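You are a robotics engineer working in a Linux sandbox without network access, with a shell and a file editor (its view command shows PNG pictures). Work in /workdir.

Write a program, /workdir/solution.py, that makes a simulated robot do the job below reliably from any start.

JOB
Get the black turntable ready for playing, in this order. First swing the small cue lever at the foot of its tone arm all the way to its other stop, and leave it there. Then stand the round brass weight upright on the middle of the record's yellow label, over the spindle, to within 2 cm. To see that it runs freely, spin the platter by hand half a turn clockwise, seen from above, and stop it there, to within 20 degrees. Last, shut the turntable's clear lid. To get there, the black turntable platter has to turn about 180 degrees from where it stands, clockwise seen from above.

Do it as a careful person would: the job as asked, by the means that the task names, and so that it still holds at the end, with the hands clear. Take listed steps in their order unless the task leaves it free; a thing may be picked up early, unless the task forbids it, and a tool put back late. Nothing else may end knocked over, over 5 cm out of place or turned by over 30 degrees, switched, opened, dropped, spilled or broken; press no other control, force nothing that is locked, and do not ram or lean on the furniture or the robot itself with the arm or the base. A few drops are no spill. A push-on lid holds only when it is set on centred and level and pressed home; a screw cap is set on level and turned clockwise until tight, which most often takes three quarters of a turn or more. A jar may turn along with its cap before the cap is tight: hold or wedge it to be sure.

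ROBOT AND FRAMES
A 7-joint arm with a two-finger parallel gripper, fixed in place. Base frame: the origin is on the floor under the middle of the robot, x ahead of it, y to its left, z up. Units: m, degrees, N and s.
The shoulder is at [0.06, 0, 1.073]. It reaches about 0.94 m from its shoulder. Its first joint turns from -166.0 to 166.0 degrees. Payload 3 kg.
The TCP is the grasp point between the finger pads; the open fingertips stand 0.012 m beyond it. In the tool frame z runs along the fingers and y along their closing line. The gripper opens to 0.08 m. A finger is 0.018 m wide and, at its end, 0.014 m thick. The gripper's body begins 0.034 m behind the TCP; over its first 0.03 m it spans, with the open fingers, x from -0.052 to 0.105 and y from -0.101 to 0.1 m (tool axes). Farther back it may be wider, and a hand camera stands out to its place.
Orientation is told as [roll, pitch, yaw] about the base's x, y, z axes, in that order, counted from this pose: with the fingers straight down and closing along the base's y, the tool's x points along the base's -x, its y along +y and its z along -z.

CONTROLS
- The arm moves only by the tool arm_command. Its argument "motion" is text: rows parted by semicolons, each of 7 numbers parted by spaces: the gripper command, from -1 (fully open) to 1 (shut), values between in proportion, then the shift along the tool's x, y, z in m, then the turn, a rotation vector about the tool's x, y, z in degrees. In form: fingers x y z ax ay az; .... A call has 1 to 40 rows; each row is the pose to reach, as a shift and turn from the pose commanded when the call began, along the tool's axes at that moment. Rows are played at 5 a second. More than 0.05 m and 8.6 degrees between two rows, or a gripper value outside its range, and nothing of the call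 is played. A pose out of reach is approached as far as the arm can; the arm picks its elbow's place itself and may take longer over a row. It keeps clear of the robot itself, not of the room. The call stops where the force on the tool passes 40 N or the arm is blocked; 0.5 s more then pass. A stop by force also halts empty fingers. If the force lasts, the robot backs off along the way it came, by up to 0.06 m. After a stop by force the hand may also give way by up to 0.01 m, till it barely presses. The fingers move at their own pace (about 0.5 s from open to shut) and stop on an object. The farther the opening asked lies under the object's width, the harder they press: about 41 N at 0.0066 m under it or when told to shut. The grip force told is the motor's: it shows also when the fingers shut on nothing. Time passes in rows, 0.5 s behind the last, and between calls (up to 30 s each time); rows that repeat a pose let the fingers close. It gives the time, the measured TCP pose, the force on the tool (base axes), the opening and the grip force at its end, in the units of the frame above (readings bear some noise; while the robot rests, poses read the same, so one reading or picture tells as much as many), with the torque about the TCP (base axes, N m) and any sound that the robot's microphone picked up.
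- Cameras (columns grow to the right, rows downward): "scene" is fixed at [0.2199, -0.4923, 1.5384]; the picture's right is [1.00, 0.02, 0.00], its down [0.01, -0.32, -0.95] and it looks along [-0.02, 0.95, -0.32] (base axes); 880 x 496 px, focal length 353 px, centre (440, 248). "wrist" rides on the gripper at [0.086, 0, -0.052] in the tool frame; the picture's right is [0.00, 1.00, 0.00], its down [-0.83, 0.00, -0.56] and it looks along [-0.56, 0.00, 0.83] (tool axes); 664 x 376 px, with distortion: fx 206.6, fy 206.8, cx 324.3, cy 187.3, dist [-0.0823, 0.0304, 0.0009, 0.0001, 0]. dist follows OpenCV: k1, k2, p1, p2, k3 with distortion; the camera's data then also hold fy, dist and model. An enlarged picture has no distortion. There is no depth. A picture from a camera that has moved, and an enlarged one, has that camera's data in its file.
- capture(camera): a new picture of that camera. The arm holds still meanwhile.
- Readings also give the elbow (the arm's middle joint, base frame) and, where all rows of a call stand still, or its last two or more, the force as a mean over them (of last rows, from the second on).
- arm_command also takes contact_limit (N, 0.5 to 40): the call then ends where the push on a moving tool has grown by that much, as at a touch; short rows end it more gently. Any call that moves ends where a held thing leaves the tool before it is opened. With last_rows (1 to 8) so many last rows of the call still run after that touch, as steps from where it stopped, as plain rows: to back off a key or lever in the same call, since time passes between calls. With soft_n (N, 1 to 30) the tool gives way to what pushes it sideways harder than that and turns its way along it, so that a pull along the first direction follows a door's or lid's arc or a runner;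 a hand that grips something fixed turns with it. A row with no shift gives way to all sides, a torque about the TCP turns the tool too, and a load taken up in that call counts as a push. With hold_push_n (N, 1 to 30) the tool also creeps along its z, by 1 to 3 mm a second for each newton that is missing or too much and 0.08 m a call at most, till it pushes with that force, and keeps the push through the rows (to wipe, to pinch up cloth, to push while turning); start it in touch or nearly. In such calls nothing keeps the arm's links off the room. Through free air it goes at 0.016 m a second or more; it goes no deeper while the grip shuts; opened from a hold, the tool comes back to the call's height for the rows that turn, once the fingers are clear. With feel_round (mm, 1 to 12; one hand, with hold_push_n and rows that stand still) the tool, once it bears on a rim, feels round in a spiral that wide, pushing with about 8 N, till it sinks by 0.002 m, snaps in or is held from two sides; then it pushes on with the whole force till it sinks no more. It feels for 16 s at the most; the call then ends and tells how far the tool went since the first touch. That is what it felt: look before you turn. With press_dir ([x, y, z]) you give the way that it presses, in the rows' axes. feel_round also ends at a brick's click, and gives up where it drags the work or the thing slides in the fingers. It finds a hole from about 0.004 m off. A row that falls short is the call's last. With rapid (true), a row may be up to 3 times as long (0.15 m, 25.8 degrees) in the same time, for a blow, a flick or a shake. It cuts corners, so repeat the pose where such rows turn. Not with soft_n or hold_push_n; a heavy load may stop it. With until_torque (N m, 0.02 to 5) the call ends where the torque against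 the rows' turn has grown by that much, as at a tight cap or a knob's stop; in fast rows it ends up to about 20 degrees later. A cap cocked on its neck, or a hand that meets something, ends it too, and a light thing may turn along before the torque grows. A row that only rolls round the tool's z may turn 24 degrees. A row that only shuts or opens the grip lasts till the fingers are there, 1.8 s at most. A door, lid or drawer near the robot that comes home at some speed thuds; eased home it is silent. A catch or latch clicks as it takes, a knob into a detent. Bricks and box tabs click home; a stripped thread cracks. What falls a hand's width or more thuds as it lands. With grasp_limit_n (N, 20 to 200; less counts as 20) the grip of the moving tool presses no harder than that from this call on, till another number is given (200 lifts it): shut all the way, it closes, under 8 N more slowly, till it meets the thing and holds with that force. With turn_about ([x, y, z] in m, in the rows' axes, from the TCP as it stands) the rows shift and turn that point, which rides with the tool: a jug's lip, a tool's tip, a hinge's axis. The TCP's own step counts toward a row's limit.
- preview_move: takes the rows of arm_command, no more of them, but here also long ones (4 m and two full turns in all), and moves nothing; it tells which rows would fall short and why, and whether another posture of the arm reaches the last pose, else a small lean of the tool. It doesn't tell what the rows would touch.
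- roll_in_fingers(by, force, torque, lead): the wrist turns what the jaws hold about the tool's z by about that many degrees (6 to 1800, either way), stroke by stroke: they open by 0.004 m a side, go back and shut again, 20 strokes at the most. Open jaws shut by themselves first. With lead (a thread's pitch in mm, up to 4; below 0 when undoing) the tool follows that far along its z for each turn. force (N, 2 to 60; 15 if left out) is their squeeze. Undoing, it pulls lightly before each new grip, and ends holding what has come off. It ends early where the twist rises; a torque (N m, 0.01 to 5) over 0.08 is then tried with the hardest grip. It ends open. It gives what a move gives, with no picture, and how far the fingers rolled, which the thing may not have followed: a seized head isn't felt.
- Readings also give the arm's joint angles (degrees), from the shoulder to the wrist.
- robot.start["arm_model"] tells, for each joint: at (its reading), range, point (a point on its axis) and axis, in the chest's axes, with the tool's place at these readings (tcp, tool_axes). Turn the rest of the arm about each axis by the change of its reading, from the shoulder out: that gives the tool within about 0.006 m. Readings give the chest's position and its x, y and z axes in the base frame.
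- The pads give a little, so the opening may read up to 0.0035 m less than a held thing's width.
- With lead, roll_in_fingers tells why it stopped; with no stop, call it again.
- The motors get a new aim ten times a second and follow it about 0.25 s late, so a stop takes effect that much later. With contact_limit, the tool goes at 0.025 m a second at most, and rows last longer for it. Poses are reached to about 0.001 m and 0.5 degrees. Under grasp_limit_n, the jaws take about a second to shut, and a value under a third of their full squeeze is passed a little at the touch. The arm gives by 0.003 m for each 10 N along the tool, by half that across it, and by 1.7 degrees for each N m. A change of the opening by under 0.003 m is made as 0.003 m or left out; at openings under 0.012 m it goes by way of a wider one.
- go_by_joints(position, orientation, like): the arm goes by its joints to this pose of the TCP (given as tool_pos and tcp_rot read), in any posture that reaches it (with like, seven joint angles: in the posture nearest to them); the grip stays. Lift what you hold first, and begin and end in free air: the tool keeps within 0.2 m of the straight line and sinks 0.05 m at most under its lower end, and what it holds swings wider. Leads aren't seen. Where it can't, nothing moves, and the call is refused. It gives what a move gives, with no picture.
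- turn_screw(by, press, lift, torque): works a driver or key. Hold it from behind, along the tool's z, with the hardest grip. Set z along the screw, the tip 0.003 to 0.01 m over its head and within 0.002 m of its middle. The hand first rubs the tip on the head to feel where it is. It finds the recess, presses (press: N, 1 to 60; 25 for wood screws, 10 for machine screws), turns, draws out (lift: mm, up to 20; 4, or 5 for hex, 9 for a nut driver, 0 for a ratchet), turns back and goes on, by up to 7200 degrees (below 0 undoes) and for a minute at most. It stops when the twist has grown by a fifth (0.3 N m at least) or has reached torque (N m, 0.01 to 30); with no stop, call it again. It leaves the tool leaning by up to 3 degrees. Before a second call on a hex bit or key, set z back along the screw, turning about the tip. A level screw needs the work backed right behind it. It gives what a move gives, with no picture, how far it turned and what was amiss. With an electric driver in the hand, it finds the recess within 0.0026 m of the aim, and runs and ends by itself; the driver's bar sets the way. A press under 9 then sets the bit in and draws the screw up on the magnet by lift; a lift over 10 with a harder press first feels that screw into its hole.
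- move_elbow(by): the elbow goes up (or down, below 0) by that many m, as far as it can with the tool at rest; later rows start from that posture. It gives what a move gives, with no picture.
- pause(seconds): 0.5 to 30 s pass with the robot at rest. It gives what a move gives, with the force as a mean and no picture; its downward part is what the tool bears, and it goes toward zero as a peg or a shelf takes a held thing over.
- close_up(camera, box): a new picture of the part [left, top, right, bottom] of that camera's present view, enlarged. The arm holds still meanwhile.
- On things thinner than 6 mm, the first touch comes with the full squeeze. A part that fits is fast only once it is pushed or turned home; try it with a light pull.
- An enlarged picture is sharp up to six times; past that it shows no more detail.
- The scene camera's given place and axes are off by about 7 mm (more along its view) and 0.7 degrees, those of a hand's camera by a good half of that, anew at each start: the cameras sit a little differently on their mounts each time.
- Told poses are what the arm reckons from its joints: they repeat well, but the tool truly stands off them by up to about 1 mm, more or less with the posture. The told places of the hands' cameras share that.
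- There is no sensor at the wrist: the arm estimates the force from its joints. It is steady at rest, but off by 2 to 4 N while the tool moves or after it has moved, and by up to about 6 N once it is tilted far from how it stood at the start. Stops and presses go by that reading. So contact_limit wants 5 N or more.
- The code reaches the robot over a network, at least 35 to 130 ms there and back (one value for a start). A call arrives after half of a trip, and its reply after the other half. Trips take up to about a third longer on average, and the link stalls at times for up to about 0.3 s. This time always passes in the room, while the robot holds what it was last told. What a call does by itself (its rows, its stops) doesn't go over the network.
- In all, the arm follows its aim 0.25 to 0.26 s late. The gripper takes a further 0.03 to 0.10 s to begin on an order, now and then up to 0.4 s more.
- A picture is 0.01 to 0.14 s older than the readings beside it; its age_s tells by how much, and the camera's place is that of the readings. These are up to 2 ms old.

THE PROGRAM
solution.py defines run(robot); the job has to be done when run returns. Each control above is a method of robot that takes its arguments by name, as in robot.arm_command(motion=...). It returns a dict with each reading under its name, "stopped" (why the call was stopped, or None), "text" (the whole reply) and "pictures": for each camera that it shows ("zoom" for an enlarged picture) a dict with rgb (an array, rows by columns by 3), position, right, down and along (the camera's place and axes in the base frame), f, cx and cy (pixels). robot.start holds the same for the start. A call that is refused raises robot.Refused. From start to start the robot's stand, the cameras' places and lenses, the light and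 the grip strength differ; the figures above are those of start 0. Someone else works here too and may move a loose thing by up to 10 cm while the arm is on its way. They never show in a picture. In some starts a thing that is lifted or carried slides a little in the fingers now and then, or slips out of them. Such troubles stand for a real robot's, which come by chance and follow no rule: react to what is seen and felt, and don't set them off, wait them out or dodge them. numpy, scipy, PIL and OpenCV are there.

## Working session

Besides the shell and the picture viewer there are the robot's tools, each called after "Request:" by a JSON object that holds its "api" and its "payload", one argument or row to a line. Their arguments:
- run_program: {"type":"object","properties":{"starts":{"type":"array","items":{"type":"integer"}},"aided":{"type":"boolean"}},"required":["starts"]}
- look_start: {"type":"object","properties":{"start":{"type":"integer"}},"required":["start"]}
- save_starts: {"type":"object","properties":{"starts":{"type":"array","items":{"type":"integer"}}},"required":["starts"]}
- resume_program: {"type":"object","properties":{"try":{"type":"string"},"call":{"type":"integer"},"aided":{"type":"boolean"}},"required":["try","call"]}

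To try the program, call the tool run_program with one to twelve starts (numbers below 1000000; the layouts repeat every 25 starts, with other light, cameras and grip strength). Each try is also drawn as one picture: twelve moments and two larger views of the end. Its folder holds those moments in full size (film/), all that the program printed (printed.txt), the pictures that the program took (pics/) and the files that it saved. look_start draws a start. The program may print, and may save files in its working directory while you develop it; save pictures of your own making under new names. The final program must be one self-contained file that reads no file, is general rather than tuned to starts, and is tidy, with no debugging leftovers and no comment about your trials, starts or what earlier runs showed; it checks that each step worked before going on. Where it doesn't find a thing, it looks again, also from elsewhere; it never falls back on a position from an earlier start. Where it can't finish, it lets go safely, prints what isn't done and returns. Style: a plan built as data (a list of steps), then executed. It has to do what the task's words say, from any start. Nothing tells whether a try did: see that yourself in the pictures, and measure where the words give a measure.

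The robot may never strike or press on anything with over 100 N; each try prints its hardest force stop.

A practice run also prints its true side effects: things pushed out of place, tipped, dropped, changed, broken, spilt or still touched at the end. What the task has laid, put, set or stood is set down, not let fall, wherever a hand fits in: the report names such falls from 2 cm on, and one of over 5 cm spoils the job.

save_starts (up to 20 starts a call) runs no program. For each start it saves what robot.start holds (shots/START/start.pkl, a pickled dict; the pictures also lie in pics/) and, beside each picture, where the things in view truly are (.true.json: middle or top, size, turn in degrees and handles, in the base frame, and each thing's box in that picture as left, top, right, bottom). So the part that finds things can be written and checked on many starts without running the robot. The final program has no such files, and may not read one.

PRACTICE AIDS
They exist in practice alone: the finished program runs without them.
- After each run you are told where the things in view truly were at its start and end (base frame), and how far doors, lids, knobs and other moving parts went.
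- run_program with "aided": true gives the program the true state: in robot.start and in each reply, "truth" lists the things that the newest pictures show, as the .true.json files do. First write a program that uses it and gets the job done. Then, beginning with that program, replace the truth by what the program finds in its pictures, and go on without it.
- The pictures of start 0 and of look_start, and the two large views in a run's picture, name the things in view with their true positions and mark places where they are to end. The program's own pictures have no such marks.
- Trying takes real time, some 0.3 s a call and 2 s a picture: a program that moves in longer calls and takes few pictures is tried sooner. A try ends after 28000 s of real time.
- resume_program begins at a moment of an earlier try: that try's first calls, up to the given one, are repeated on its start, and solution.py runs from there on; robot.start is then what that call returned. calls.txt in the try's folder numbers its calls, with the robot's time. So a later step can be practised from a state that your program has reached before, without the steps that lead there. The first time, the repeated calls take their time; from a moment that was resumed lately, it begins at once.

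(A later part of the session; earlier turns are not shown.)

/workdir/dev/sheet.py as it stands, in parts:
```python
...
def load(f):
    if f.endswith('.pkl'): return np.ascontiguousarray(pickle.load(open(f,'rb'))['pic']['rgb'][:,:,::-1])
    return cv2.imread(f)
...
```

Request:
{"api": "run_program", "payload": {
  "starts": [101,102,103,105,106,107,108,109]
}}

```text
start 101: the program ran to its end; ended at 0 s after 4 calls; force stops 0; side effects: none; picture: runs/013_start101/film.png
truly, at the start (base frame, m): brass weight middle [0.02, 0.496, 0.986], turned -45.0 degrees; middle of the black turntable's record top [0.237, 0.526, 0.996], turned -45.0 degrees; black turntable platter middle [0.237, 0.526, 0.981], turned to -0.0 degrees (shut 0.0, open 360.0); turntable lid middle [0.396, 0.614, 1.188], turned to 75.0 degrees (shut 0.0, open 75.0)
truly, at the end (base frame, m): brass weight middle [0.02, 0.496, 0.986], turned -45.0 degrees; middle of the black turntable's record top [0.237, 0.526, 0.996], turned -45.0 degrees; black turntable platter middle [0.237, 0.526, 0.981], turned to -0.0 degrees (shut 0.0, open 360.0); turntable lid middle [0.396, 0.614, 1.188], turned to 75.0 degrees (shut 0.0, open 75.0)
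truly, parts that move: black turntable platter turns from 0 (shut) to 360 (open) degrees: -0 at the start, -0 to -0 on the way, -0 at the end; turntable lid turns from 0 (shut) to 75 (open) degrees: 75 at the start, 75 to 75 on the way, 75 at the end
find the turntable: it found no way there; nothing moved
find the turntable: it found no way there; nothing moved
find the turntable: it found no way there; nothing moved
find the turntable: it found no way there; nothing moved
Not done: find the turntable; swing the cue lever to its other stop; stand the weight over the spindle; spin the platter half a turn clockwise; see that the weight still stands over the spindle; shut the lid

start 102: the program ran to its end; ended at 181 s after 117 calls; force stops 0; side effects: none; picture: runs/013_start102/film.png
truly, at the start (base frame, m): brass weight middle [-0.015, 0.531, 0.986], turned -45.0 degrees; middle of the black turntable's record top [0.202, 0.561, 0.996], turned -45.0 degrees; black turntable platter middle [0.202, 0.561, 0.981], turned to -0.0 degrees (shut 0.0, open 360.0); turntable lid middle [0.361, 0.649, 1.188], turned to 75.0 degrees (shut 0.0, open 75.0)
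truly, at the end (base frame, m): brass weight middle [0.203, 0.561, 1.016], turned 133.0 degrees; middle of the black turntable's record top [0.202, 0.561, 0.996], turned 134.0 degrees; black turntable platter middle [0.202, 0.561, 0.981], turned to 180.7 degrees (shut 0.0, open 360.0); turntable lid middle [0.361, 0.65, 1.188], turned to 75.0 degrees (shut 0.0, open 75.0)
truly, parts that move: black turntable platter turns from 0 (shut) to 360 (open) degrees: -0 at the start, -0.1 to 180.7 on the way, 180.7 at the end; turntable lid turns from 0 (shut) to 75 (open) degrees: 75 at the start, 75 to 75 on the way, 75 at the end; black turntable speed key slides from 0 (shut) to 2 (open) mm: -0 at the start, -0 to -0 on the way, -0 at the end; black turntable start key slides from 0 (shut) to 2 (open) mm: -0 at the start, -0 to -0 on the way, -0 at the end; black turntable arm tube turns from 0 (shut) to 14 (open) degrees: -0.1 at the start, -0.1 to 0.2 on the way, 0.2 at the end; black turntable tonearm turns from 0 (shut) to 51 (open) degrees: -0 at the start, -0 to -0 on the way, 0 at the end; stylus box lid turns from 0 (shut) to 105 (open) degrees: -0 at the start, -0 to -0 on the way, -0 at the end; disc tray slides from 0 (shut) to 150 (open) mm: 0 at the start, 0 to 0 on the way, 0 at the end
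stand the weight over the spindle: stopped in row 5: the held thing left the tool; the commanded pose is now the measured one
shut the lid: the arm fell short of a pose
shut the lid: the arm fell short of a pose
shut the lid: it found no way there; nothing moved
drawing back: the arm fell short of a pose
shut the lid: it found no way there; nothing moved
drawing back: the arm fell short of a pose
Not done: shut the lid

start 103: the program ran to its end; ended at 158 s after 94 calls; force stops 0; side effects: none; picture: runs/013_start103/film.png
truly, at the start (base frame, m): brass weight middle [-0.015, 0.602, 0.986], turned -45.0 degrees; middle of the black turntable's record top [0.202, 0.632, 0.996], turned -45.0 degrees; black turntable platter middle [0.202, 0.632, 0.981], turned to -0.0 degrees (shut 0.0, open 360.0); turntable lid middle [0.361, 0.72, 1.188], turned to 75.0 degrees (shut 0.0, open 75.0)
truly, at the end (base frame, m): brass weight middle [0.203, 0.632, 1.016], turned 135.0 degrees; middle of the black turntable's record top [0.202, 0.632, 0.996], turned 135.0 degrees; black turntable platter middle [0.202, 0.632, 0.981], turned to 180.3 degrees (shut 0.0, open 360.0); turntable lid middle [0.224, 0.583, 1.028], turned to -0.0 degrees (shut 0.0, open 75.0)
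truly, parts that move: black turntable platter turns from 0 (shut) to 360 (open) degrees: -0 at the start, -0.1 to 180.3 on the way, 180.3 at the end; turntable lid turns from 0 (shut) to 75 (open) degrees: 75 at the start, -0 to 75 on the way, -0 at the end; black turntable speed key slides from 0 (shut) to 2 (open) mm: -0 at the start, -0 to -0 on the way, -0 at the end; black turntable start key slides from 0 (shut) to 2 (open) mm: -0 at the start, -0 to -0 on the way, -0 at the end; black turntable arm tube turns from 0 (shut) to 14 (open) degrees: -0.1 at the start, -0.1 to 0.2 on the way, 0.2 at the end; black turntable tonearm turns from 0 (shut) to 51 (open) degrees: -0 at the start, -0 to -0 on the way, 0 at the end; stylus box lid turns from 0 (shut) to 105 (open) degrees: -0 at the start, -0 to -0 on the way, -0 at the end; disc tray slides from 0 (shut) to 150 (open) mm: 0 at the start, 0 to 0 on the way, 0 at the end
The turntable is ready for playing.

start 105: the program ran to its end; ended at 146 s after 99 calls; force stops 0; side effects: none; picture: runs/013_start105/film.png
truly, at the start (base frame, m): brass weight middle [-0.015, 0.531, 0.986], turned -45.0 degrees; middle of the black turntable's record top [0.202, 0.561, 0.996], turned -45.0 degrees; black turntable platter middle [0.202, 0.561, 0.981], turned to -0.0 degrees (shut 0.0, open 360.0); turntable lid middle [0.361, 0.649, 1.188], turned to 75.0 degrees (shut 0.0, open 75.0)
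truly, at the end (base frame, m): brass weight middle [0.203, 0.562, 1.016], turned 135.0 degrees; middle of the black turntable's record top [0.202, 0.561, 0.996], turned 135.0 degrees; black turntable platter middle [0.202, 0.561, 0.981], turned to 180.1 degrees (shut 0.0, open 360.0); turntable lid middle [0.361, 0.65, 1.188], turned to 75.0 degrees (shut 0.0, open 75.0)
truly, parts that move: black turntable platter turns from 0 (shut) to 360 (open) degrees: -0 at the start, -0.2 to 180.3 on the way, 180.1 at the end; turntable lid turns from 0 (shut) to 75 (open) degrees: 75 at the start, 75 to 75 on the way, 75 at the end; black turntable speed key slides from 0 (shut) to 2 (open) mm: -0 at the start, -0 to -0 on the way, -0 at the end; black turntable start key slides from 0 (shut) to 2 (open) mm: -0 at the start, -0 to -0 on the way, -0 at the end; black turntable arm tube turns from 0 (shut) to 14 (open) degrees: -0.1 at the start, -0.1 to 0.2 on the way, 0.2 at the end; black turntable tonearm turns from 0 (shut) to 51 (open) degrees: -0 at the start, -0 to -0 on the way, 0 at the end; stylus box lid turns from 0 (shut) to 105 (open) degrees: -0 at the start, -0 to -0 on the way, -0 at the end; disc tray slides from 0 (shut) to 150 (open) mm: 0 at the start, 0 to 0 on the way, 0 at the end
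shut the lid: the arm fell short of a pose
shut the lid: it found no way there; nothing moved
shut the lid: it found no way there; nothing moved
drawing back: the arm fell short of a pose
shut the lid: it found no way there; nothing moved
drawing back: the arm fell short of a pose
Not done: shut the lid

start 106: the program ran to its end; ended at 153 s after 94 calls; force stops 0; side effects: none; picture: runs/013_start106/film.png
truly, at the start (base frame, m): brass weight middle [-0.015, 0.602, 0.986], turned -45.0 degrees; middle of the black turntable's record top [0.202, 0.632, 0.996], turned -45.0 degrees; black turntable platter middle [0.202, 0.632, 0.981], turned to -0.0 degrees (shut 0.0, open 360.0); turntable lid middle [0.361, 0.72, 1.188], turned to 75.0 degrees (shut 0.0, open 75.0)
truly, at the end (base frame, m): brass weight middle [0.202, 0.632, 1.016], turned 135.0 degrees; middle of the black turntable's record top [0.202, 0.632, 0.996], turned 135.0 degrees; black turntable platter middle [0.202, 0.632, 0.981], turned to 179.6 degrees (shut 0.0, open 360.0); turntable lid middle [0.224, 0.583, 1.028], turned to -0.0 degrees (shut 0.0, open 75.0)
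truly, parts that move: black turntable platter turns from 0 (shut) to 360 (open) degrees: -0 at the start, -0.2 to 180.2 on the way, 179.6 at the end; turntable lid turns from 0 (shut) to 75 (open) degrees: 75 at the start, -0 to 75 on the way, -0 at the end; black turntable speed key slides from 0 (shut) to 2 (open) mm: -0 at the start, -0 to -0 on the way, -0 at the end; black turntable start key slides from 0 (shut) to 2 (open) mm: -0 at the start, -0 to -0 on the way, -0 at the end; black turntable arm tube turns from 0 (shut) to 14 (open) degrees: -0.1 at the start, -0.1 to 0.2 on the way, 0.2 at the end; black turntable tonearm turns from 0 (shut) to 51 (open) degrees: -0 at the start, -0 to -0 on the way, 0 at the end; stylus box lid turns from 0 (shut) to 105 (open) degrees: -0 at the start, -0 to -0 on the way, -0 at the end; disc tray slides from 0 (shut) to 150 (open) mm: 0 at the start, 0 to 0 on the way, 0 at the end
The turntable is ready for playing.

start 107: the program ran to its end; ended at 172 s after 108 calls; force stops 0; side effects: none; picture: runs/013_start107/film.png
truly, at the start (base frame, m): brass weight middle [0.021, 0.496, 0.986], turned -45.0 degrees; middle of the black turntable's record top [0.238, 0.526, 0.996], turned -45.0 degrees; black turntable platter middle [0.238, 0.526, 0.981], turned to -0.0 degrees (shut 0.0, open 360.0); turntable lid middle [0.396, 0.614, 1.188], turned to 75.0 degrees (shut 0.0, open 75.0)
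truly, at the end (base frame, m): brass weight middle [0.238, 0.527, 1.016], turned 135.0 degrees; middle of the black turntable's record top [0.238, 0.526, 0.996], turned 136.0 degrees; black turntable platter middle [0.238, 0.526, 0.981], turned to 179.4 degrees (shut 0.0, open 360.0); turntable lid middle [0.26, 0.477, 1.028], turned to -0.0 degrees (shut 0.0, open 75.0)
truly, parts that move: black turntable platter turns from 0 (shut) to 360 (open) degrees: -0 at the start, -0.2 to 179.7 on the way, 179.4 at the end; turntable lid turns from 0 (shut) to 75 (open) degrees: 75 at the start, -0 to 75 on the way, -0 at the end; black turntable cue lever turns from 0 (shut) to 50 (open) degrees: -0 at the start, -0 to 50 on the way, 49.9 at the end; black turntable speed key slides from 0 (shut) to 2 (open) mm: -0 at the start, -0 to -0 on the way, -0 at the end; black turntable start key slides from 0 (shut) to 2 (open) mm: -0 at the start, -0 to -0 on the way, -0 at the end; black turntable arm tube turns from 0 (shut) to 14 (open) degrees: -0.1 at the start, -0.1 to 0.2 on the way, 0.2 at the end; black turntable tonearm turns from 0 (shut) to 51 (open) degrees: -0 at the start, -0 to -0 on the way, 0 at the end; stylus box lid turns from 0 (shut) to 105 (open) degrees: -0 at the start, -0 to -0 on the way, -0 at the end
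stand the weight over the spindle: the fingers did not close on the weight
The turntable is ready for playing.

start 108: the program ran to its end; ended at 150 s after 102 calls; force stops 0; side effects: none; picture: runs/013_start108/film.png
truly, at the start (base frame, m): black turntable cue lever middle [0.394, 0.428, 0.985], turned to -0.0 degrees (shut 0.0, open 50.0); brass weight middle [-0.015, 0.531, 0.986], turned -45.0 degrees; middle of the black turntable's record top [0.202, 0.561, 0.996], turned -45.0 degrees; black turntable platter middle [0.202, 0.561, 0.981], turned to -0.0 degrees (shut 0.0, open 360.0); turntable lid middle [0.361, 0.649, 1.188], turned to 75.0 degrees (shut 0.0, open 75.0)
truly, at the end (base frame, m): black turntable cue lever middle [0.404, 0.438, 1.003], turned to 49.9 degrees (shut 0.0, open 50.0); brass weight middle [0.202, 0.562, 1.016], turned 136.0 degrees; middle of the black turntable's record top [0.202, 0.561, 0.996], turned 134.0 degrees; black turntable platter middle [0.202, 0.561, 0.981], turned to 181.0 degrees (shut 0.0, open 360.0); turntable lid middle [0.361, 0.65, 1.188], turned to 75.0 degrees (shut 0.0, open 75.0)
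truly, parts that move: black turntable cue lever turns from 0 (shut) to 50 (open) degrees: -0 at the start, -0 to 50 on the way, 49.9 at the end; black turntable platter turns from 0 (shut) to 360 (open) degrees: -0 at the start, -0.1 to 181 on the way, 181 at the end; turntable lid turns from 0 (shut) to 75 (open) degrees: 75 at the start, 75 to 75 on the way, 75 at the end; black turntable speed key slides from 0 (shut) to 2 (open) mm: -0 at the start, -0 to -0 on the way, -0 at the end; black turntable start key slides from 0 (shut) to 2 (open) mm: -0 at the start, -0 to -0 on the way, -0 at the end; black turntable arm tube turns from 0 (shut) to 14 (open) degrees: -0.1 at the start, -0.1 to 0.2 on the way, 0.2 at the end; black turntable tonearm turns from 0 (shut) to 51 (open) degrees: -0 at the start, -0 to -0 on the way, 0 at the end; stylus box lid turns from 0 (shut) to 105 (open) degrees: -0 at the start, -0 to -0 on the way, -0 at the end
shut the lid: the arm fell short of a pose
shut the lid: it found no way there; nothing moved
shut the lid: it found no way there; nothing moved
drawing back: the arm fell short of a pose
shut the lid: it found no way there; nothing moved
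drawing back: the arm fell short of a pose
Not done: shut the lid

start 109: the program ran to its end; ended at 192 s after 125 calls; force stops 0; side effects: none; picture: runs/013_start109/film.png
truly, at the start (base frame, m): brass weight middle [-0.015, 0.602, 0.986], turned -45.0 degrees; middle of the black turntable's record top [0.202, 0.632, 0.996], turned -45.0 degrees; black turntable platter middle [0.202, 0.632, 0.981], turned to -0.0 degrees (shut 0.0, open 360.0); turntable lid middle [0.361, 0.72, 1.188], turned to 75.0 degrees (shut 0.0, open 75.0)
truly, at the end (base frame, m): brass weight middle [0.202, 0.632, 1.016], turned 129.0 degrees; middle of the black turntable's record top [0.202, 0.632, 0.996], turned 134.0 degrees; black turntable platter middle [0.202, 0.632, 0.981], turned to 181.1 degrees (shut 0.0, open 360.0); turntable lid middle [0.224, 0.583, 1.028], turned to -0.0 degrees (shut 0.0, open 75.0)
truly, parts that move: black turntable platter turns from 0 (shut) to 360 (open) degrees: -0 at the start, -1.6 to 181.6 on the way, 181.1 at the end; turntable lid turns from 0 (shut) to 75 (open) degrees: 75 at the start, -0 to 75 on the way, -0 at the end; black turntable speed key slides from 0 (shut) to 2 (open) mm: -0 at the start, -0 to -0 on the way, -0 at the end; black turntable start key slides from 0 (shut) to 2 (open) mm: -0 at the start, -0 to -0 on the way, -0 at the end; black turntable arm tube turns from 0 (shut) to 14 (open) degrees: -0.1 at the start, -0.1 to 0.2 on the way, 0.2 at the end; black turntable tonearm turns from 0 (shut) to 51 (open) degrees: -0 at the start, -0 to -0 on the way, 0 at the end; stylus box lid turns from 0 (shut) to 105 (open) degrees: -0 at the start, -0 to -0 on the way,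 -0 at the end; disc tray slides from 0 (shut) to 150 (open) mm: 0 at the start, 0 to 0 on the way, 0 at the end
stand the weight over the spindle: stopped in row 12: the held thing left the tool; the commanded pose is now the measured one
stand the weight over the spindle: stopped in row 7: the held thing left the tool; the commanded pose is now the measured one
The turntable is ready for playing.
```

```bash
cd /workdir; cat runs/013_start101/calls.txt | cut -c1-400; cat runs/013_start101/log.txt; ls runs/013_start101; echo; tail -25 runs/013_start105/log.txt | cut -c1-220; tail -14 runs/013_start105/calls.txt | cut -c1-300
```

```text
===== find the turntable False [0. 0. 0.] 0.00
film
film.png
log.txt
pics
printed.txt
solution.py

t112.0 [  39.  -171.2  224. ] F [-1.0, -0.8, 0.0] w0.0000 q [ 28 -37  41 122  23  88  17]   
t113.3 [  39.9 -169.4  224.2] F [-1.3, -0.9, 1.1] w0.0000 q [ 47 -30  28 122  14  85  25]   
pic 24
  > spot_weight [ 1. -1.  0.]
t115.5 [ 1.  -1.1 93.6] F [-1.2, 0.2, 0.5] w0.0000 q [ 42   5  35 110  -4  66  33]   
pic 25
  > find_weight W([ 0.3  1.  -0.7],[ 0.  -0.7])
t117.0 [ 0.4  0.2 93.8] F [-1.4, 0.2, 0.7] w0.0000 q [ 42   6  35 110  -4  66  34]   
pic 26
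  > find_weight W([ 0.5  1.4 -1.2],[ 0.  -0.7])
===== see that the weight still stands over the spindle True [201.4 562.2 996.2] -45.05
t121.5 [  51.9 -249.9  469.8] F [-0.9, 0.2, 1.4] w0.0000 q [ 92 -18  -2  76   0 122  45]   
pic 27
  > find_lid_opening 75.0000
t129.0 [222.5 153.5 421.2] F [-1.0, 0.4, 1.2] w0.0000 q [ 164  -22  -91   73  -35   73 -156]   
t131.5 [221.2 152.7 421.5] F [-0.1, -0.1, 1.3] w0.0801 q [ 164  -21  -91   74  -35   73 -156]   
t133.1 [221.7 118.1 470.7] F [-1.6, -0.6, 0.9] w0.0801 q [ 160  -19  -86   68  -32   79 -158]   
t138.4 [  69.7 -270.   478.9] F [-1.2, -0.1, 1.0] w0.0801 q [120 -23 -17  76  -8 125  54]   
t139.9 [  68.7 -269.8  538.5] F [-2.2, 0.0, 1.3] w0.0801 q [117  -7 -21  46  -4 140  48]   
t141.1 [  30.5 -260.1  490.1] F [-2.4, -1.1, 1.1] w0.0801 q [117 -14 -17  66  -5 127  53]   
t142.5 [  30.1 -260.2  534.8] F [-1.0, -0.8, 1.5] w0.0801 q [113   3 -22  34   2 142  47]   
t143.8 [  49.8 -249.6  469.8] F [-0.7, -0.8, 2.4] w0.0801 q [121 -20 -19  76  -8 122  53]   
t145.5 [  50.3 -250.2  529.4] F [-1.2, 0.4, 0.5] w0.0801 q [118  -4 -24  46  -3 137  46]   
===== shut the lid False [201.4 562.2 996.2] -45.05
t146.4 [  50.3 -250.4  540.4] F [-0.3, 1.1, 1.1] w0.0801 q [112   6 -28  29   5 146  42]   
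83 117.0 s arm_command
84 117.0 s close_up
85 121.5 s arm_command
86 121.6 s capture
87 129.0 s arm_command
88 131.5 s arm_command
89 133.1 s arm_command
90 138.4 s arm_command
91 139.9 s arm_command
92 141.1 s arm_command
93 142.5 s arm_command
94 143.8 s arm_command
95 145.5 s arm_command
96 146.4 s arm_commandcat: runs/013_start101/calls.txt: No such file or directory
```

View /workdir/runs/013_start105/film.png

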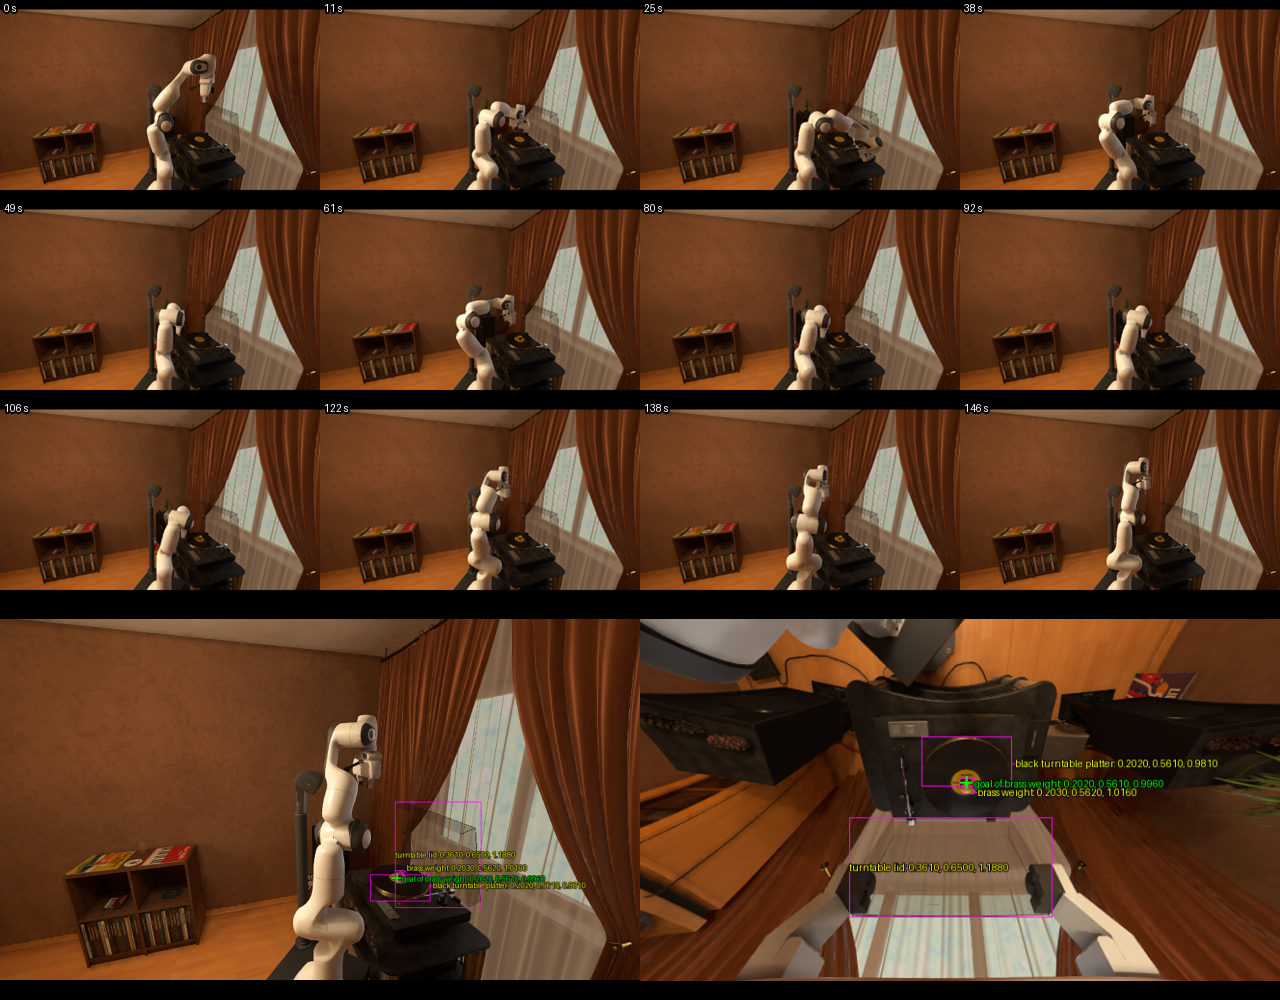

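```bash
cd /workdir && for s in 102 103 106 107 108; do echo == $s; awk '/===== see that/{f=1} f' runs/013_start$s/log.txt | cut -c1-130 | head -14; done; echo; grep -n " q " runs/013_start105/log.txt | cut -c1-110 | head -70
```

```text
== 102
===== see that the weight still stands over the spindle True [203.  561.7 995.9] -45.17
t142.0 [  50.5 -250.8  469.4] F [0.1, -0.3, 0.3] w0.0000 q [104 -19  -9  76  -4 122  49]   
pic 30
  > find_lid_opening 75.0000
t148.8 [220.2 152.2 422.4] F [-0.1, -1.1, -1.2] w0.0000 q [ 164  -21  -92   73  -34   72 -157]   
t150.8 [220.2 152.4 422.4] F [-0.4, -1.0, -1.2] w0.0799 q [ 164  -21  -91   73  -34   72 -157]   
t152.3 [220.1 118.1 471.7] F [0.9, -1.9, -1.6] w0.0799 q [ 160  -18  -86   68  -32   79 -159]   
t157.7 [  68.4 -270.8  478.9] F [0.2, 0.3, -0.6] w0.0799 q [119 -23 -17  77  -8 125  54]   
t159.4 [  69.7 -270.3  480.2] F [-0.4, -0.3, 0.5] w0.0799 q [ 86 -21   3  76   1 124  44]   
pic 31
  > find_lid_opening 75.0000
t161.3 [  69.8 -270.3  480.2] F [-0.2, 0.0, 0.4] w0.0000 q [ 86 -21   2  76   1 124  44]   
t168.0 [221.  152.3 421.3] F [-0.5, -1.5, 0.4] w0.0000 q [ 164  -24  -88   73  -39   74 -155]   
t170.0 [221.  152.3 421.4] F [-0.7, -1.5, -0.2] w0.0799 q [ 164  -24  -88   73  -39   74 -155]   
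== 103
===== see that the weight still stands over the spindle True [201.9 632.4 996.4] -44.95
t127.0 [  49.  -248.9  469.6] F [-1.0, -1.2, -1.1] w0.0000 q [ 84  -5   5  62   0 123  45]   
pic 27
  > find_lid_opening 75.0000
t134.1 [220.2 164.4 420.9] F [-1.1, -1.2, -2.2] w0.0000 q [  83   29  -47   46   21   77 -176]   
t136.5 [220.9 179.8 379.2] F [-1.0, -0.6, 0.6] w0.0000 q [  87   26  -47   58   18   68 -177] {'contact_limit': 7}  
t141.9 [ 221.5 -107.1  244.9] F [-1.6, 0.9, 0.4] w0.0000 q [ 109  -25  -38  113  -15   87 -150]   
t144.1 [ 48.6 -66.4 255.2] F [-0.5, 0.8, -1.5] w0.0000 q [ 112    2  -37   90    2   89 -149]   
t147.7 [  49.3 -160.8   90.6] F [-0.4, -0.9, -0.5] w0.0000 q [ 117  -13  -32  128   -8   63 -135]   
t151.1 [  49.  -166.9   59.6] F [-1.5, -0.9, 1.2] w0.0000 q [ 119  -12  -34  132   -8   58 -135] {'contact_limit': 7} stopped in r
  probe early 0.6
t152.7 [  48.7 -167.7  209.1] F [-1.3, -0.4, 0.5] w0.0000 q [ 119  -17  -31  114   -9   81 -133]   
t158.1 [  50.9 -249.9  470.1] F [0.5, -2.0, 0.2] w0.0000 q [ 95  -5  -5  62   0 123  45]   
pic 28
== 106
===== see that the weight still stands over the spindle True [202.9 630.6 995.7] -45.05
t122.3 [  50.6 -249.9  470.1] F [0.5, -1.5, -1.6] w0.0000 q [ 75  -6  13  63   1 123  44]   
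pic 27
  > find_lid_opening 75.0000
t129.3 [222.3 163.4 420.4] F [0.7, -1.0, 1.1] w0.0000 q [  78   25  -36   50   12   74 -174]   
t131.7 [220.8 179.8 378.8] F [0.7, -1.7, 0.9] w0.0000 q [  83   24  -40   59   13   67 -175] {'contact_limit': 7}  
t137.1 [ 219.8 -107.4  245.5] F [0.3, 1.1, 0.9] w0.0000 q [  98  -22  -30  113  -11   86 -153]   
t139.2 [ 48.1 -65.5 256.9] F [0.1, -1.0, -1.4] w0.0000 q [ 102    2  -26   90    1   88 -148]   
t142.8 [  50.  -162.1   90.4] F [-0.5, -1.0, -0.4] w0.0000 q [ 107  -12  -23  129   -5   62 -137]   
t145.8 [  49.2 -166.6   59.9] F [1.1, -0.3, 1.1] w0.0000 q [ 106  -11  -23  133   -5   58 -137] {'contact_limit': 7} stopped in ro
  probe early 0.9
t147.4 [  49.2 -168.   209.3] F [-0.2, -0.5, -1.1] w0.0000 q [ 104  -16  -19  115   -5   80 -137]   
t152.8 [  49.1 -248.4  469.9] F [0.1, 0.1, -0.6] w0.0000 q [ 88  -5   2  62   0 123  45]   
pic 28
== 107
===== see that the weight still stands over the spindle True [236.7 526.2 996.9] -45.16
t141.3 [  49.9 -251.6  469.1] F [0.2, -0.8, -0.5] w0.0000 q [ 77 -24   4  81   2 123  36]   
pic 30
  > find_lid_opening 75.0000
t148.2 [221.3 164.3 421.7] F [4.6, 1.0, -0.5] w0.0000 q [ 162  -26  -89   71  -40   75 -159]   
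t150.6 [221.4 180.1 379.3] F [3.5, -0.1, 3.1] w0.0000 q [ 160  -28  -88   78  -42   68 -157] {'contact_limit': 7}  
t156.0 [ 220.4 -107.6  245.6] F [0.0, -1.2, -0.6] w0.0000 q [ 117  -49  -43  121  -31   98 -143]   
t158.2 [ 48.9 -66.  255.7] F [1.3, -1.5, 0.1] w0.0000 q [ 132  -26  -49  107  -20   90 -137]   
t161.7 [  48.6 -161.4   90.6] F [1.6, -2.1, -0.5] w0.0000 q [ 125  -40  -43  143  -28   70 -124]   
t165.0 [  49.5 -166.6   59.4] F [0.8, -2.6, 0.5] w0.0000 q [ 124  -39  -44  147  -29   66 -124] {'contact_limit': 7} stopped in ro
  probe early 0.4
t166.6 [  48.3 -168.4  209.3] F [1.9, -0.2, -2.7] w0.0000 q [ 126  -42  -36  129  -22   87 -125]   
t172.0 [  49.8 -250.2  469.4] F [0.2, -1.9, -0.5] w0.0000 q [ 83 -23   1  80   0 123  38]   
pic 31
== 108
===== see that the weight still stands over the spindle True [201.8 561.6 996.9] -45.22
t126.2 [  51.2 -250.   469.6] F [-0.1, 0.2, 0.5] w0.0000 q [ 89 -18   1  76   0 122  45]   
pic 29
  > find_lid_opening 75.0000
t132.9 [220.6 152.1 421. ] F [-2.3, 0.1, 2.4] w0.0000 q [ 164  -21  -91   73  -34   73 -157]   
t134.7 [220.  152.  421.1] F [-2.6, -0.2, 1.7] w0.0800 q [ 164  -21  -91   74  -34   73 -157]   
t136.1 [219.9 117.7 470.8] F [-2.1, 1.0, 2.2] w0.0800 q [ 161  -18  -87   68  -32   80 -159]   
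t141.5 [  68.9 -269.9  478.6] F [-0.2, -0.2, 0.8] w0.0800 q [119 -23 -17  76  -8 125  54]   
t143.2 [  69.1 -269.3  538.6] F [-0.6, -0.6, 0.5] w0.0800 q [117  -7 -21  46  -4 140  48]   
t144.3 [  29.1 -260.8  489.7] F [-0.4, -0.7, -0.4] w0.0800 q [117 -14 -16  66  -5 127  54]   
t145.7 [  29.6 -260.5  536. ] F [-1.5, -1.5, 1.1] w0.0800 q [110   8 -23  27   5 146  46]   
t147.3 [  50.3 -249.8  470.2] F [-0.2, 0.7, 0.9] w0.0800 q [128 -20 -24  75 -10 123  56]   
t148.9 [  49.8 -250.1  529.6] F [-0.9, -0.7, 1.0] w0.0800 q [124  -3 -31  45  -2 138  47]   
===== shut the lid False [201.8 561.6 996.9] -45.22

1:t1.7 [ 366.8  257.9 1473. ] F [-1.6, -0.1, -0.5] w0.0801 q [ 37  -7   2  63   0 124   0]   
4:t3.6 [ 160.7  387.  1473.4] F [-1.5, 0.2, 0.2] w0.0801 q [ 72  -8   3  64   1 124   0]   
8:t5.9 [  41.  -169.4  224. ] F [-1.6, -0.5, 2.6] w0.0801 q [ 69 -27  10 123   5  84  33]   
13:t8.1 [-10.1 -40.2 122.7] F [-1.9, -0.4, -0.2] w0.0801 q [ 61   0  17 113   0  68  79]   
15:t11.3 [ 19.9 -39.5 124.6] F [-1.1, 0.5, -0.3] w0.0801 q [ 59  -3  16 116   1  68 -15]   
17:t14.2 [ 39.8 -40.2 124.2] F [-2.0, -0.2, 0.7] w0.0801 q [ 60  -5  14 117   1  67 -97]   
19:t18.2 [ 80.3 -49.4 103.6] F [-1.5, 0.1, 1.9] w0.0801 q [ 55 -13   6 134  43  56  -8]   
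24:t20.2 [268.5  -0.5 139.1] F [-0.6, 0.0, 0.9] w0.0801 q [ 44  -8 -10 122  41  78 -24]   
25:t21.4 [268.   30.4  79.7] F [-1.9, -1.3, 1.2] w0.0801 q [ 44   1  -9 121  44  73 -28]   
28:t22.8 [227.5  30.1  30.3] F [-1.9, -0.8, 1.3] w0.0801 q [ 46   4  -6 125  48  66 -31]   
29:t25.0 [228.4  29.9  15.3] F [-2.1, -1.6, 2.3] w0.0798 q [ 46   5  -6 126  49  64 -33] {'contact_limit': 6} 
31:t25.9 [217.9  29.7  16. ] F [-0.9, -2.0, 0.4] w0.0801 q [ 47   4  -5 126  49  63 -31]   
32:t27.3 [207.   29.9  16.1] F [-0.6, -2.1, 1.5] w0.0801 q [ 47   4  -4 126  49  62 -31] {'contact_limit': 7} 
33:t30.9 [203.7  38.4  39.9] F [-1.4, -0.8, -0.6] w0.0801 q [ 47   4  -4 123  48  64 -28] {'contact_limit': 7}
34:t32.7 [228.2  30.   30.6] F [-2.0, -0.3, 0.3] w0.0801 q [ 45   4  -5 125  48  66 -31]   
35:t33.8 [268.3  29.1  79.3] F [-2.8, -0.3, 1.3] w0.0801 q [ 42   0  -7 121  44  73 -29]   
39:t35.1 [268.2  29.3  99.7] F [-2.3, -0.5, 1.1] w0.0801 q [ 42  -1  -7 120  43  75 -27]   
40:t37.6 [  39.4 -169.6  224.9] F [-2.1, -1.4, 0.2] w0.0801 q [ 51 -29  25 122  12  84  27]   
41:t38.5 [  40.2 -170.2  223.9] F [-1.8, -1.3, 0.7] w0.0801 q [ 47 -30  28 122  14  85  25]   
44:t40.8 [-129.2 -177.1   64.5] F [-2.1, -0.1, 1.5] w0.0801 q [ 38  -3  60 122   4  60  87]   
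47:t42.3 [-131.3 -174.8   62.9] F [-1.4, -0.4, 1.6] w0.0801 q [ 38  -2  60 122   2  59  88]   
50:t43.8 [-132.1 -175.6   31.3] F [-0.8, 0.3, 0.8] w0.0801 q [ 38   2  60 124  -2  55  91]   
51:t46.2 [-132.2 -175.5   -8.9] F [-0.9, -0.3, 1.8] w0.0801 q [ 40   8  59 127  -8  50  96] {'contact_limit': 
52:t47.8 [-131.9 -175.6   -8.9] F [-0.3, 0.1, 1.9] w0.0427 q [ 40   8  59 127  -8  50  96]   
53:t49.4 [-131.9 -175.5   29.8] F [-0.4, 0.1, -3.9] w0.0427 q [ 38   2  60 124  -2  55  91]   
56:t53.2 [ 1.3 -1.1 38.9] F [-1.7, -0.4, -4.3] w0.0427 q [ 29  10  48 115  -9  58  74]   
59:t54.6 [-0.6 -1.9 36.1] F [-1.5, -0.3, -3.4] w0.0427 q [ 30  11  48 115  -9  58  74]   
60:t56.6 [ 0.4 -1.6 21. ] F [-1.1, 0.3, -1.9] w0.0427 q [ 30  12  48 116 -11  56  75] {'contact_limit': 6} sto
62:t58.2 [ 0.4 -1.6 21. ] F [-1.0, 0.1, 1.1] w0.0794 q [ 30  12  48 116 -11  56  75]   
63:t59.4 [-0.2 -1.9 99.8] F [-0.6, -0.8, 1.3] w0.0794 q [ 29   6  49 109  -5  66  71]   
64:t61.3 [  39.2 -170.   224.2] F [-1.5, -2.3, 1.6] w0.0794 q [ 38 -33  34 122  18  86  22]   
65:t62.4 [  40.2 -169.8  223.8] F [-1.2, -1.5, 2.1] w0.0794 q [ 46 -30  29 122  14  85  25]   
68:t64.5 [ 0.4 -2.8 93.6] F [-0.7, 0.0, 1.7] w0.0794 q [ 40   5  37 110  -3  66  33]   
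71:t66.1 [-0.3  0.2 94.1] F [-0.5, 0.5, 1.8] w0.0794 q [ 40   6  37 110  -4  66  34]   
75:t67.6 [  0.2 -10.5 114. ] F [-1.4, 1.1, 0.8] w0.0794 q [ 40   3  37 110  -2  68  33]   
78:t69.5 [  0.3 -10.4 113.8] F [-1.3, 1.1, 0.8] w0.0000 q [ 40   3  37 110  -2  68  33]   
79:t71.8 [  58.6 -158.8  -10.9] F [-1.3, -0.1, 1.6] w0.0000 q [ 48 -19  33 150  14  47   5]   
80:t73.3 [  56.  -151.4  -10.8] F [-2.2, -0.9, 1.0] w0.0000 q [ 47 -17  34 148  13  47   5] {'contact_limit': 
82:t78.3 [-104.9 -121.3  -10.7] F [-5.6, -1.7, 3.5] w0.0000 q [ 45  10  48 124  -9  51  94] {'hold_push_n': 6,
83:t79.6 [-111.1 -127.9  -11.7] F [-0.2, -0.2, 1.7] w0.0000 q [ 46  10  48 124 -10  50  95]   
84:t81.0 [-110.6 -129.    89.6] F [-0.9, 0.4, -0.2] w0.0000 q [ 44   0  49 116   0  64  88]   
85:t83.0 [  0.7 -10.3 114.4] F [-0.6, 0.3, 2.2] w0.0000 q [ 36   3  41 110  -2  68  33]   
88:t85.5 [  57.2 -159.3  -11. ] F [-1.1, -1.0, 0.7] w0.0000 q [ 42 -20  39 149  17  48   3]   
89:t86.9 [  54.6 -152.4  -10.9] F [-1.2, -2.0, 1.1] w0.0000 q [ 42 -19  39 148  16  47   4] {'contact_limit': 
91:t91.9 [-105.2 -121.   -10.5] F [-5.3, -1.5, 2.8] w0.0000 q [ 38  11  55 124 -12  51  95] {'hold_push_n': 6,
92:t93.3 [-110.8 -128.   -12.4] F [0.1, -0.3, 0.8] w0.0000 q [ 39  11  55 124 -12  50  97]   
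93:t94.6 [-110.8 -129.4   90.8] F [-2.0, 0.3, 0.2] w0.0000 q [ 36   0  57 116   0  64  89]   
94:t96.6 [  0.3  -9.6 114.5] F [-2.0, 0.1, 1.2] w0.0000 q [ 28   4  49 110  -3  68  34]   
97:t99.1 [  58.  -160.5  -10.3] F [-1.5, 1.1, 0.0] w0.0000 q [ 37 -22  44 149  20  49   0]   
98:t100.6 [  55.1 -152.8  -10.7] F [-2.2, -0.6, -0.2] w0.0000 q [ 36 -20  44 148  19  48   1] {'contact_limit'
100:t105.6 [-103.3 -123.9  -11.5] F [-6.1, -0.5, 2.8] w0.0000 q [ 30  13  63 124 -15  51  97] {'hold_push_n': 
101:t107.0 [-109.  -130.2  -10.3] F [0.4, 0.5, 2.0] w0.0000 q [ 31  13  63 124 -15  51  99]   
102:t108.3 [-109.4 -130.2   89.8] F [-1.3, -0.3, 1.0] w0.0000 q [ 25  -2  67 117   2  63  87]   
103:t110.1 [  0.5  -9.5 114.2] F [-1.3, 0.6, 1.4] w0.0000 q [ 19   5  59 110  -5  68  34]   
107:t112.0 [  39.  -171.2  224. ] F [-1.0, -0.8, 0.0] w0.0000 q [ 28 -37  41 122  23  88  17]   
108:t113.3 [  39.9 -169.4  224.2] F [-1.3, -0.9, 1.1] w0.0000 q [ 47 -30  28 122  14  85  25]   
111:t115.5 [ 1.  -1.1 93.6] F [-1.2, 0.2, 0.5] w0.0000 q [ 42   5  35 110  -4  66  33]   
114:t117.0 [ 0.4  0.2 93.8] F [-1.4, 0.2, 0.7] w0.0000 q [ 42   6  35 110  -4  66  34]   
118:t121.5 [  51.9 -249.9  469.8] F [-0.9, 0.2, 1.4] w0.0000 q [ 92 -18  -2  76   0 122  45]   
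121:t129.0 [222.5 153.5 421.2] F [-1.0, 0.4, 1.2] w0.0000 q [ 164  -22  -91   73  -35   73 -156]   
122:t131.5 [221.2 152.7 421.5] F [-0.1, -0.1, 1.3] w0.0801 q [ 164  -21  -91   74  -35   73 -156]   
123:t133.1 [221.7 118.1 470.7] F [-1.6, -0.6, 0.9] w0.0801 q [ 160  -19  -86   68  -32   79 -158]   
124:t138.4 [  69.7 -270.   478.9] F [-1.2, -0.1, 1.0] w0.0801 q [120 -23 -17  76  -8 125  54]   
125:t139.9 [  68.7 -269.8  538.5] F [-2.2, 0.0, 1.3] w0.0801 q [117  -7 -21  46  -4 140  48]   
126:t141.1 [  30.5 -260.1  490.1] F [-2.4, -1.1, 1.1] w0.0801 q [117 -14 -17  66  -5 127  53]   
127:t142.5 [  30.1 -260.2  534.8] F [-1.0, -0.8, 1.5] w0.0801 q [113   3 -22  34   2 142  47]   
128:t143.8 [  49.8 -249.6  469.8] F [-0.7, -0.8, 2.4] w0.0801 q [121 -20 -19  76  -8 122  53]   
129:t145.5 [  50.3 -250.2  529.4] F [-1.2, 0.4, 0.5] w0.0801 q [118  -4 -24  46  -3 137  46]   
131:t146.4 [  50.3 -250.4  540.4] F [-0.3, 1.1, 1.1] w0.0801 q [112   6 -28  29   5 146  42]   
```

```bash
cd /workdir && python - <<'E'
import pickle,glob,numpy as np
np.set_printoptions(precision=3,suppress=True,linewidth=200)
for f in sorted(glob.glob('shots/*/start.pkl'),key=lambda s:int(s.split('/')[1])):
    d=pickle.load(open(f,'rb'))
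    print(f.split('/')[1],d['tool_pos'],d['tcp_rot'],d['joint angles'],d['chest position'])
d=pickle.load(open('shots/0/start.pkl','rb')) if glob.glob('shots/0/start.pkl') else d
print(d['arm_model'])
E
```

```text
0 [0.2818, 0.1825, 1.529] [0.0, 0.0, 0.0] [37.1, -15.3, 1.4, 58.5, 0.5, 136.8, 38.9] [-0.0001, -0.0001, 1.0731]
1 [0.2017, 0.2687, 1.5285] [0.0, 0.0, -0.1] [49.3, -12.5, 8.5, 55.6, 2.7, 136.9, 59.7] [0.0002, -0.0, 1.0729]
2 [0.3001, 0.151, 1.529] [0.0, 0.0, 0.0] [32.3, -15.9, -0.1, 59.1, 0.0, 136.8, 32.2] [0.0, 0.0, 1.073]
3 [-0.0191, 0.3354, 1.5285] [-0.1, 0.0, 0.0] [102.2, -3.2, 1.0, 44.6, 0.1, 138.7, 103.2] [-0.0, -0.0001, 1.0732]
4 [0.5726, 0.012, 1.3063] [0.0, 0.0, 0.0] [1.9, -5.8, -0.5, 90.5, 0.0, 95.3, 1.4] [0.0001, -0.0, 1.0729]
5 [0.1134, 0.3164, 1.5287] [0.0, 0.0, -0.1] [67.0, -9.1, 9.8, 51.7, 2.3, 137.2, 78.5] [-0.0001, -0.0, 1.0729]
6 [0.3047, 0.1416, 1.5285] [0.0, 0.2, 0.0] [23.4, -16.0, 3.9, 59.1, 1.7, 137.0, 28.4] [-0.0001, -0.0001, 1.073]
7 [0.0778, 0.3353, 1.5243] [-0.7, 0.7, -0.8] [63.8, -6.7, 18.1, 49.5, 4.0, 137.6, 85.4] [0.0001, 0.0001, 1.073]
8 [0.2659, 0.2054, 1.5288] [0.0, 0.0, 0.0] [30.8, -14.9, 8.6, 57.8, 3.3, 136.8, 41.5] [0.0002, -0.0, 1.073]
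9 [0.1705, 0.2896, 1.5292] [0.1, 0.0, -0.1] [59.9, -11.2, 6.3, 54.1, 1.8, 136.9, 67.5] [-0.0003, 0.0, 1.0731]
10 [0.0183, 0.3355, 1.5291] [0.0, 0.1, 0.0] [69.5, -5.5, 22.9, 46.8, 3.3, 138.1, 94.7] [0.0, 0.0, 1.0728]
11 [0.5698, 0.0578, 1.3063] [0.0, 0.0, 0.0] [4.9, -5.8, 1.4, 90.5, 0.2, 95.3, 6.3] [-0.0, -0.0, 1.0729]
12 [0.2267, 0.2485, 1.529] [0.1, 0.1, -0.2] [39.4, -13.5, 10.6, 56.3, 3.8, 136.9, 52.7] [0.0002, 0.0001, 1.0729]
13 [-0.0204, 0.3356, 1.5288] [0.0, 0.0, 0.0] [105.0, -3.0, -1.3, 44.2, 0.0, 138.7, 103.6] [-0.0, 0.0001, 1.073]
14 [0.0484, 0.3318, 1.5288] [0.0, 0.1, 0.0] [66.7, -6.8, 20.0, 48.5, 3.6, 137.9, 89.3] [0.0, 0.0002, 1.0729]
15 [0.2798, 0.1853, 1.529] [0.0, 0.0, 0.0] [33.0, -15.3, 4.3, 58.4, 1.7, 136.8, 38.4] [-0.0001, -0.0001, 1.073]
16 [0.0573, 0.3307, 1.529] [0.0, 0.0, -0.1] [58.7, -7.5, 24.6, 48.9, 4.7, 137.8, 86.8] [-0.0001, 0.0001, 1.0731]
17 [0.1693, 0.2906, 1.5292] [0.0, 0.0, 0.0] [54.1, -11.3, 10.4, 54.0, 3.0, 137.0, 66.6] [-0.0001, 0.0, 1.073]
18 [0.2325, 0.2425, 1.5291] [0.0, 0.0, 0.0] [38.3, -13.8, 10.3, 56.6, 3.6, 136.9, 51.0] [-0.0, 0.0, 1.0729]
19 [0.2822, 0.1822, 1.5288] [0.0, 0.0, 0.0] [26.6, -15.5, 7.6, 58.5, 3.0, 136.8, 36.1] [0.0, 0.0001, 1.0728]
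20 [0.1282, 0.3099, 1.5293] [-0.1, -0.1, 0.0] [78.7, -9.4, -0.8, 52.1, -0.3, 137.4, 77.7] [-0.0, 0.0001, 1.0731]
21 [0.5698, 0.0577, 1.3064] [0.0, 0.0, 0.0] [4.9, -5.8, 1.4, 90.5, 0.2, 95.3, 6.3] [-0.0, 0.0, 1.0731]
22 [-0.0078, 0.3359, 1.5285] [-0.1, -0.1, 0.2] [77.1, -4.0, 21.2, 45.3, 2.1, 138.5, 99.6] [-0.0001, 0.0001, 1.0729]
23 [0.1344, 0.3078, 1.5291] [0.0, 0.0, 0.0] [63.2, -9.9, 9.5, 52.6, 2.4, 137.2, 74.3] [0.0, 0.0001, 1.0729]
24 [0.1676, 0.2914, 1.5287] [0.0, 0.0, 0.0] [63.3, -11.0, 4.5, 54.0, 1.2, 137.0, 68.6] [0.0, 0.0001, 1.073]
25 [0.1626, 0.2937, 1.5291] [0.1, 0.1, -0.1] [60.6, -11.0, 7.0, 53.9, 2.1, 137.0, 69.0] [-0.0002, -0.0, 1.0731]
26 [-0.0129, 0.3359, 1.5288] [0.0, 0.0, 0.0] [85.6, -3.5, 14.7, 44.8, 1.4, 138.6, 101.3] [0.0001, -0.0, 1.073]
27 [0.1581, 0.2964, 1.5289] [-0.1, 0.1, -0.3] [65.7, -10.5, 4.2, 53.4, 1.2, 137.2, 71.0] [0.0001, -0.0001, 1.073]
28 [0.0151, 0.3357, 1.5291] [0.0, 0.1, 0.0] [69.6, -5.3, 23.3, 46.7, 3.3, 138.2, 95.3] [0.0001, 0.0, 1.0731]
29 [0.3036, 0.1432, 1.5295] [0.0, -0.1, 0.1] [25.6, -16.0, 2.9, 59.1, 1.2, 136.9, 29.1] [-0.0001, 0.0001, 1.0728]
{'at': [37.08, -15.28, 1.43, 58.48, 0.54, 136.77, 38.88], 'range': [[-164.0, 164.0], [-99.0, 99.0], [-164.0, 164.0], [6.0, 174.0], [-164.0, 164.0], [-33.0, 179.0], [-209.0, 119.0]], 'point': [[0.06, 0.0, 0.0], [0.06, 0.0, 0.0], [-0.0064, -0.0502, 0.3048], [0.0558, -0.0006, 0.3266], [0.2132, 0.1272, 0.6629], [0.2132, 0.1272, 0.6629], [0.2817, 0.1825, 0.556]], 'axis': [[0.0, 0.0, 1.0], [-0.6029, 0.7978, 0.0], [-0.2102, -0.1589, 0.9647], [-0.622, 0.783, -0.0066], [0.5331, 0.4295, 0.7289], [-0.6274, 0.7787, -0.0001], [0.0004, 0.0002, -1.0]], 'slides': [False, False, False, False, False, False, False], 'tcp': [0.2818, 0.1825, 0.456], 'tool_axes': [[-1.0, 0.0005, -0.0004], [0.0005, 1.0, 0.0002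], [0.0004, 0.0002, -1.0]]}
```

Request:
{"api": "save_starts", "payload": {
  "starts": [101]
}}

```text
shots/101: start.pkl, pics/000_scene.true.json, pics/000_wrist.true.json
```

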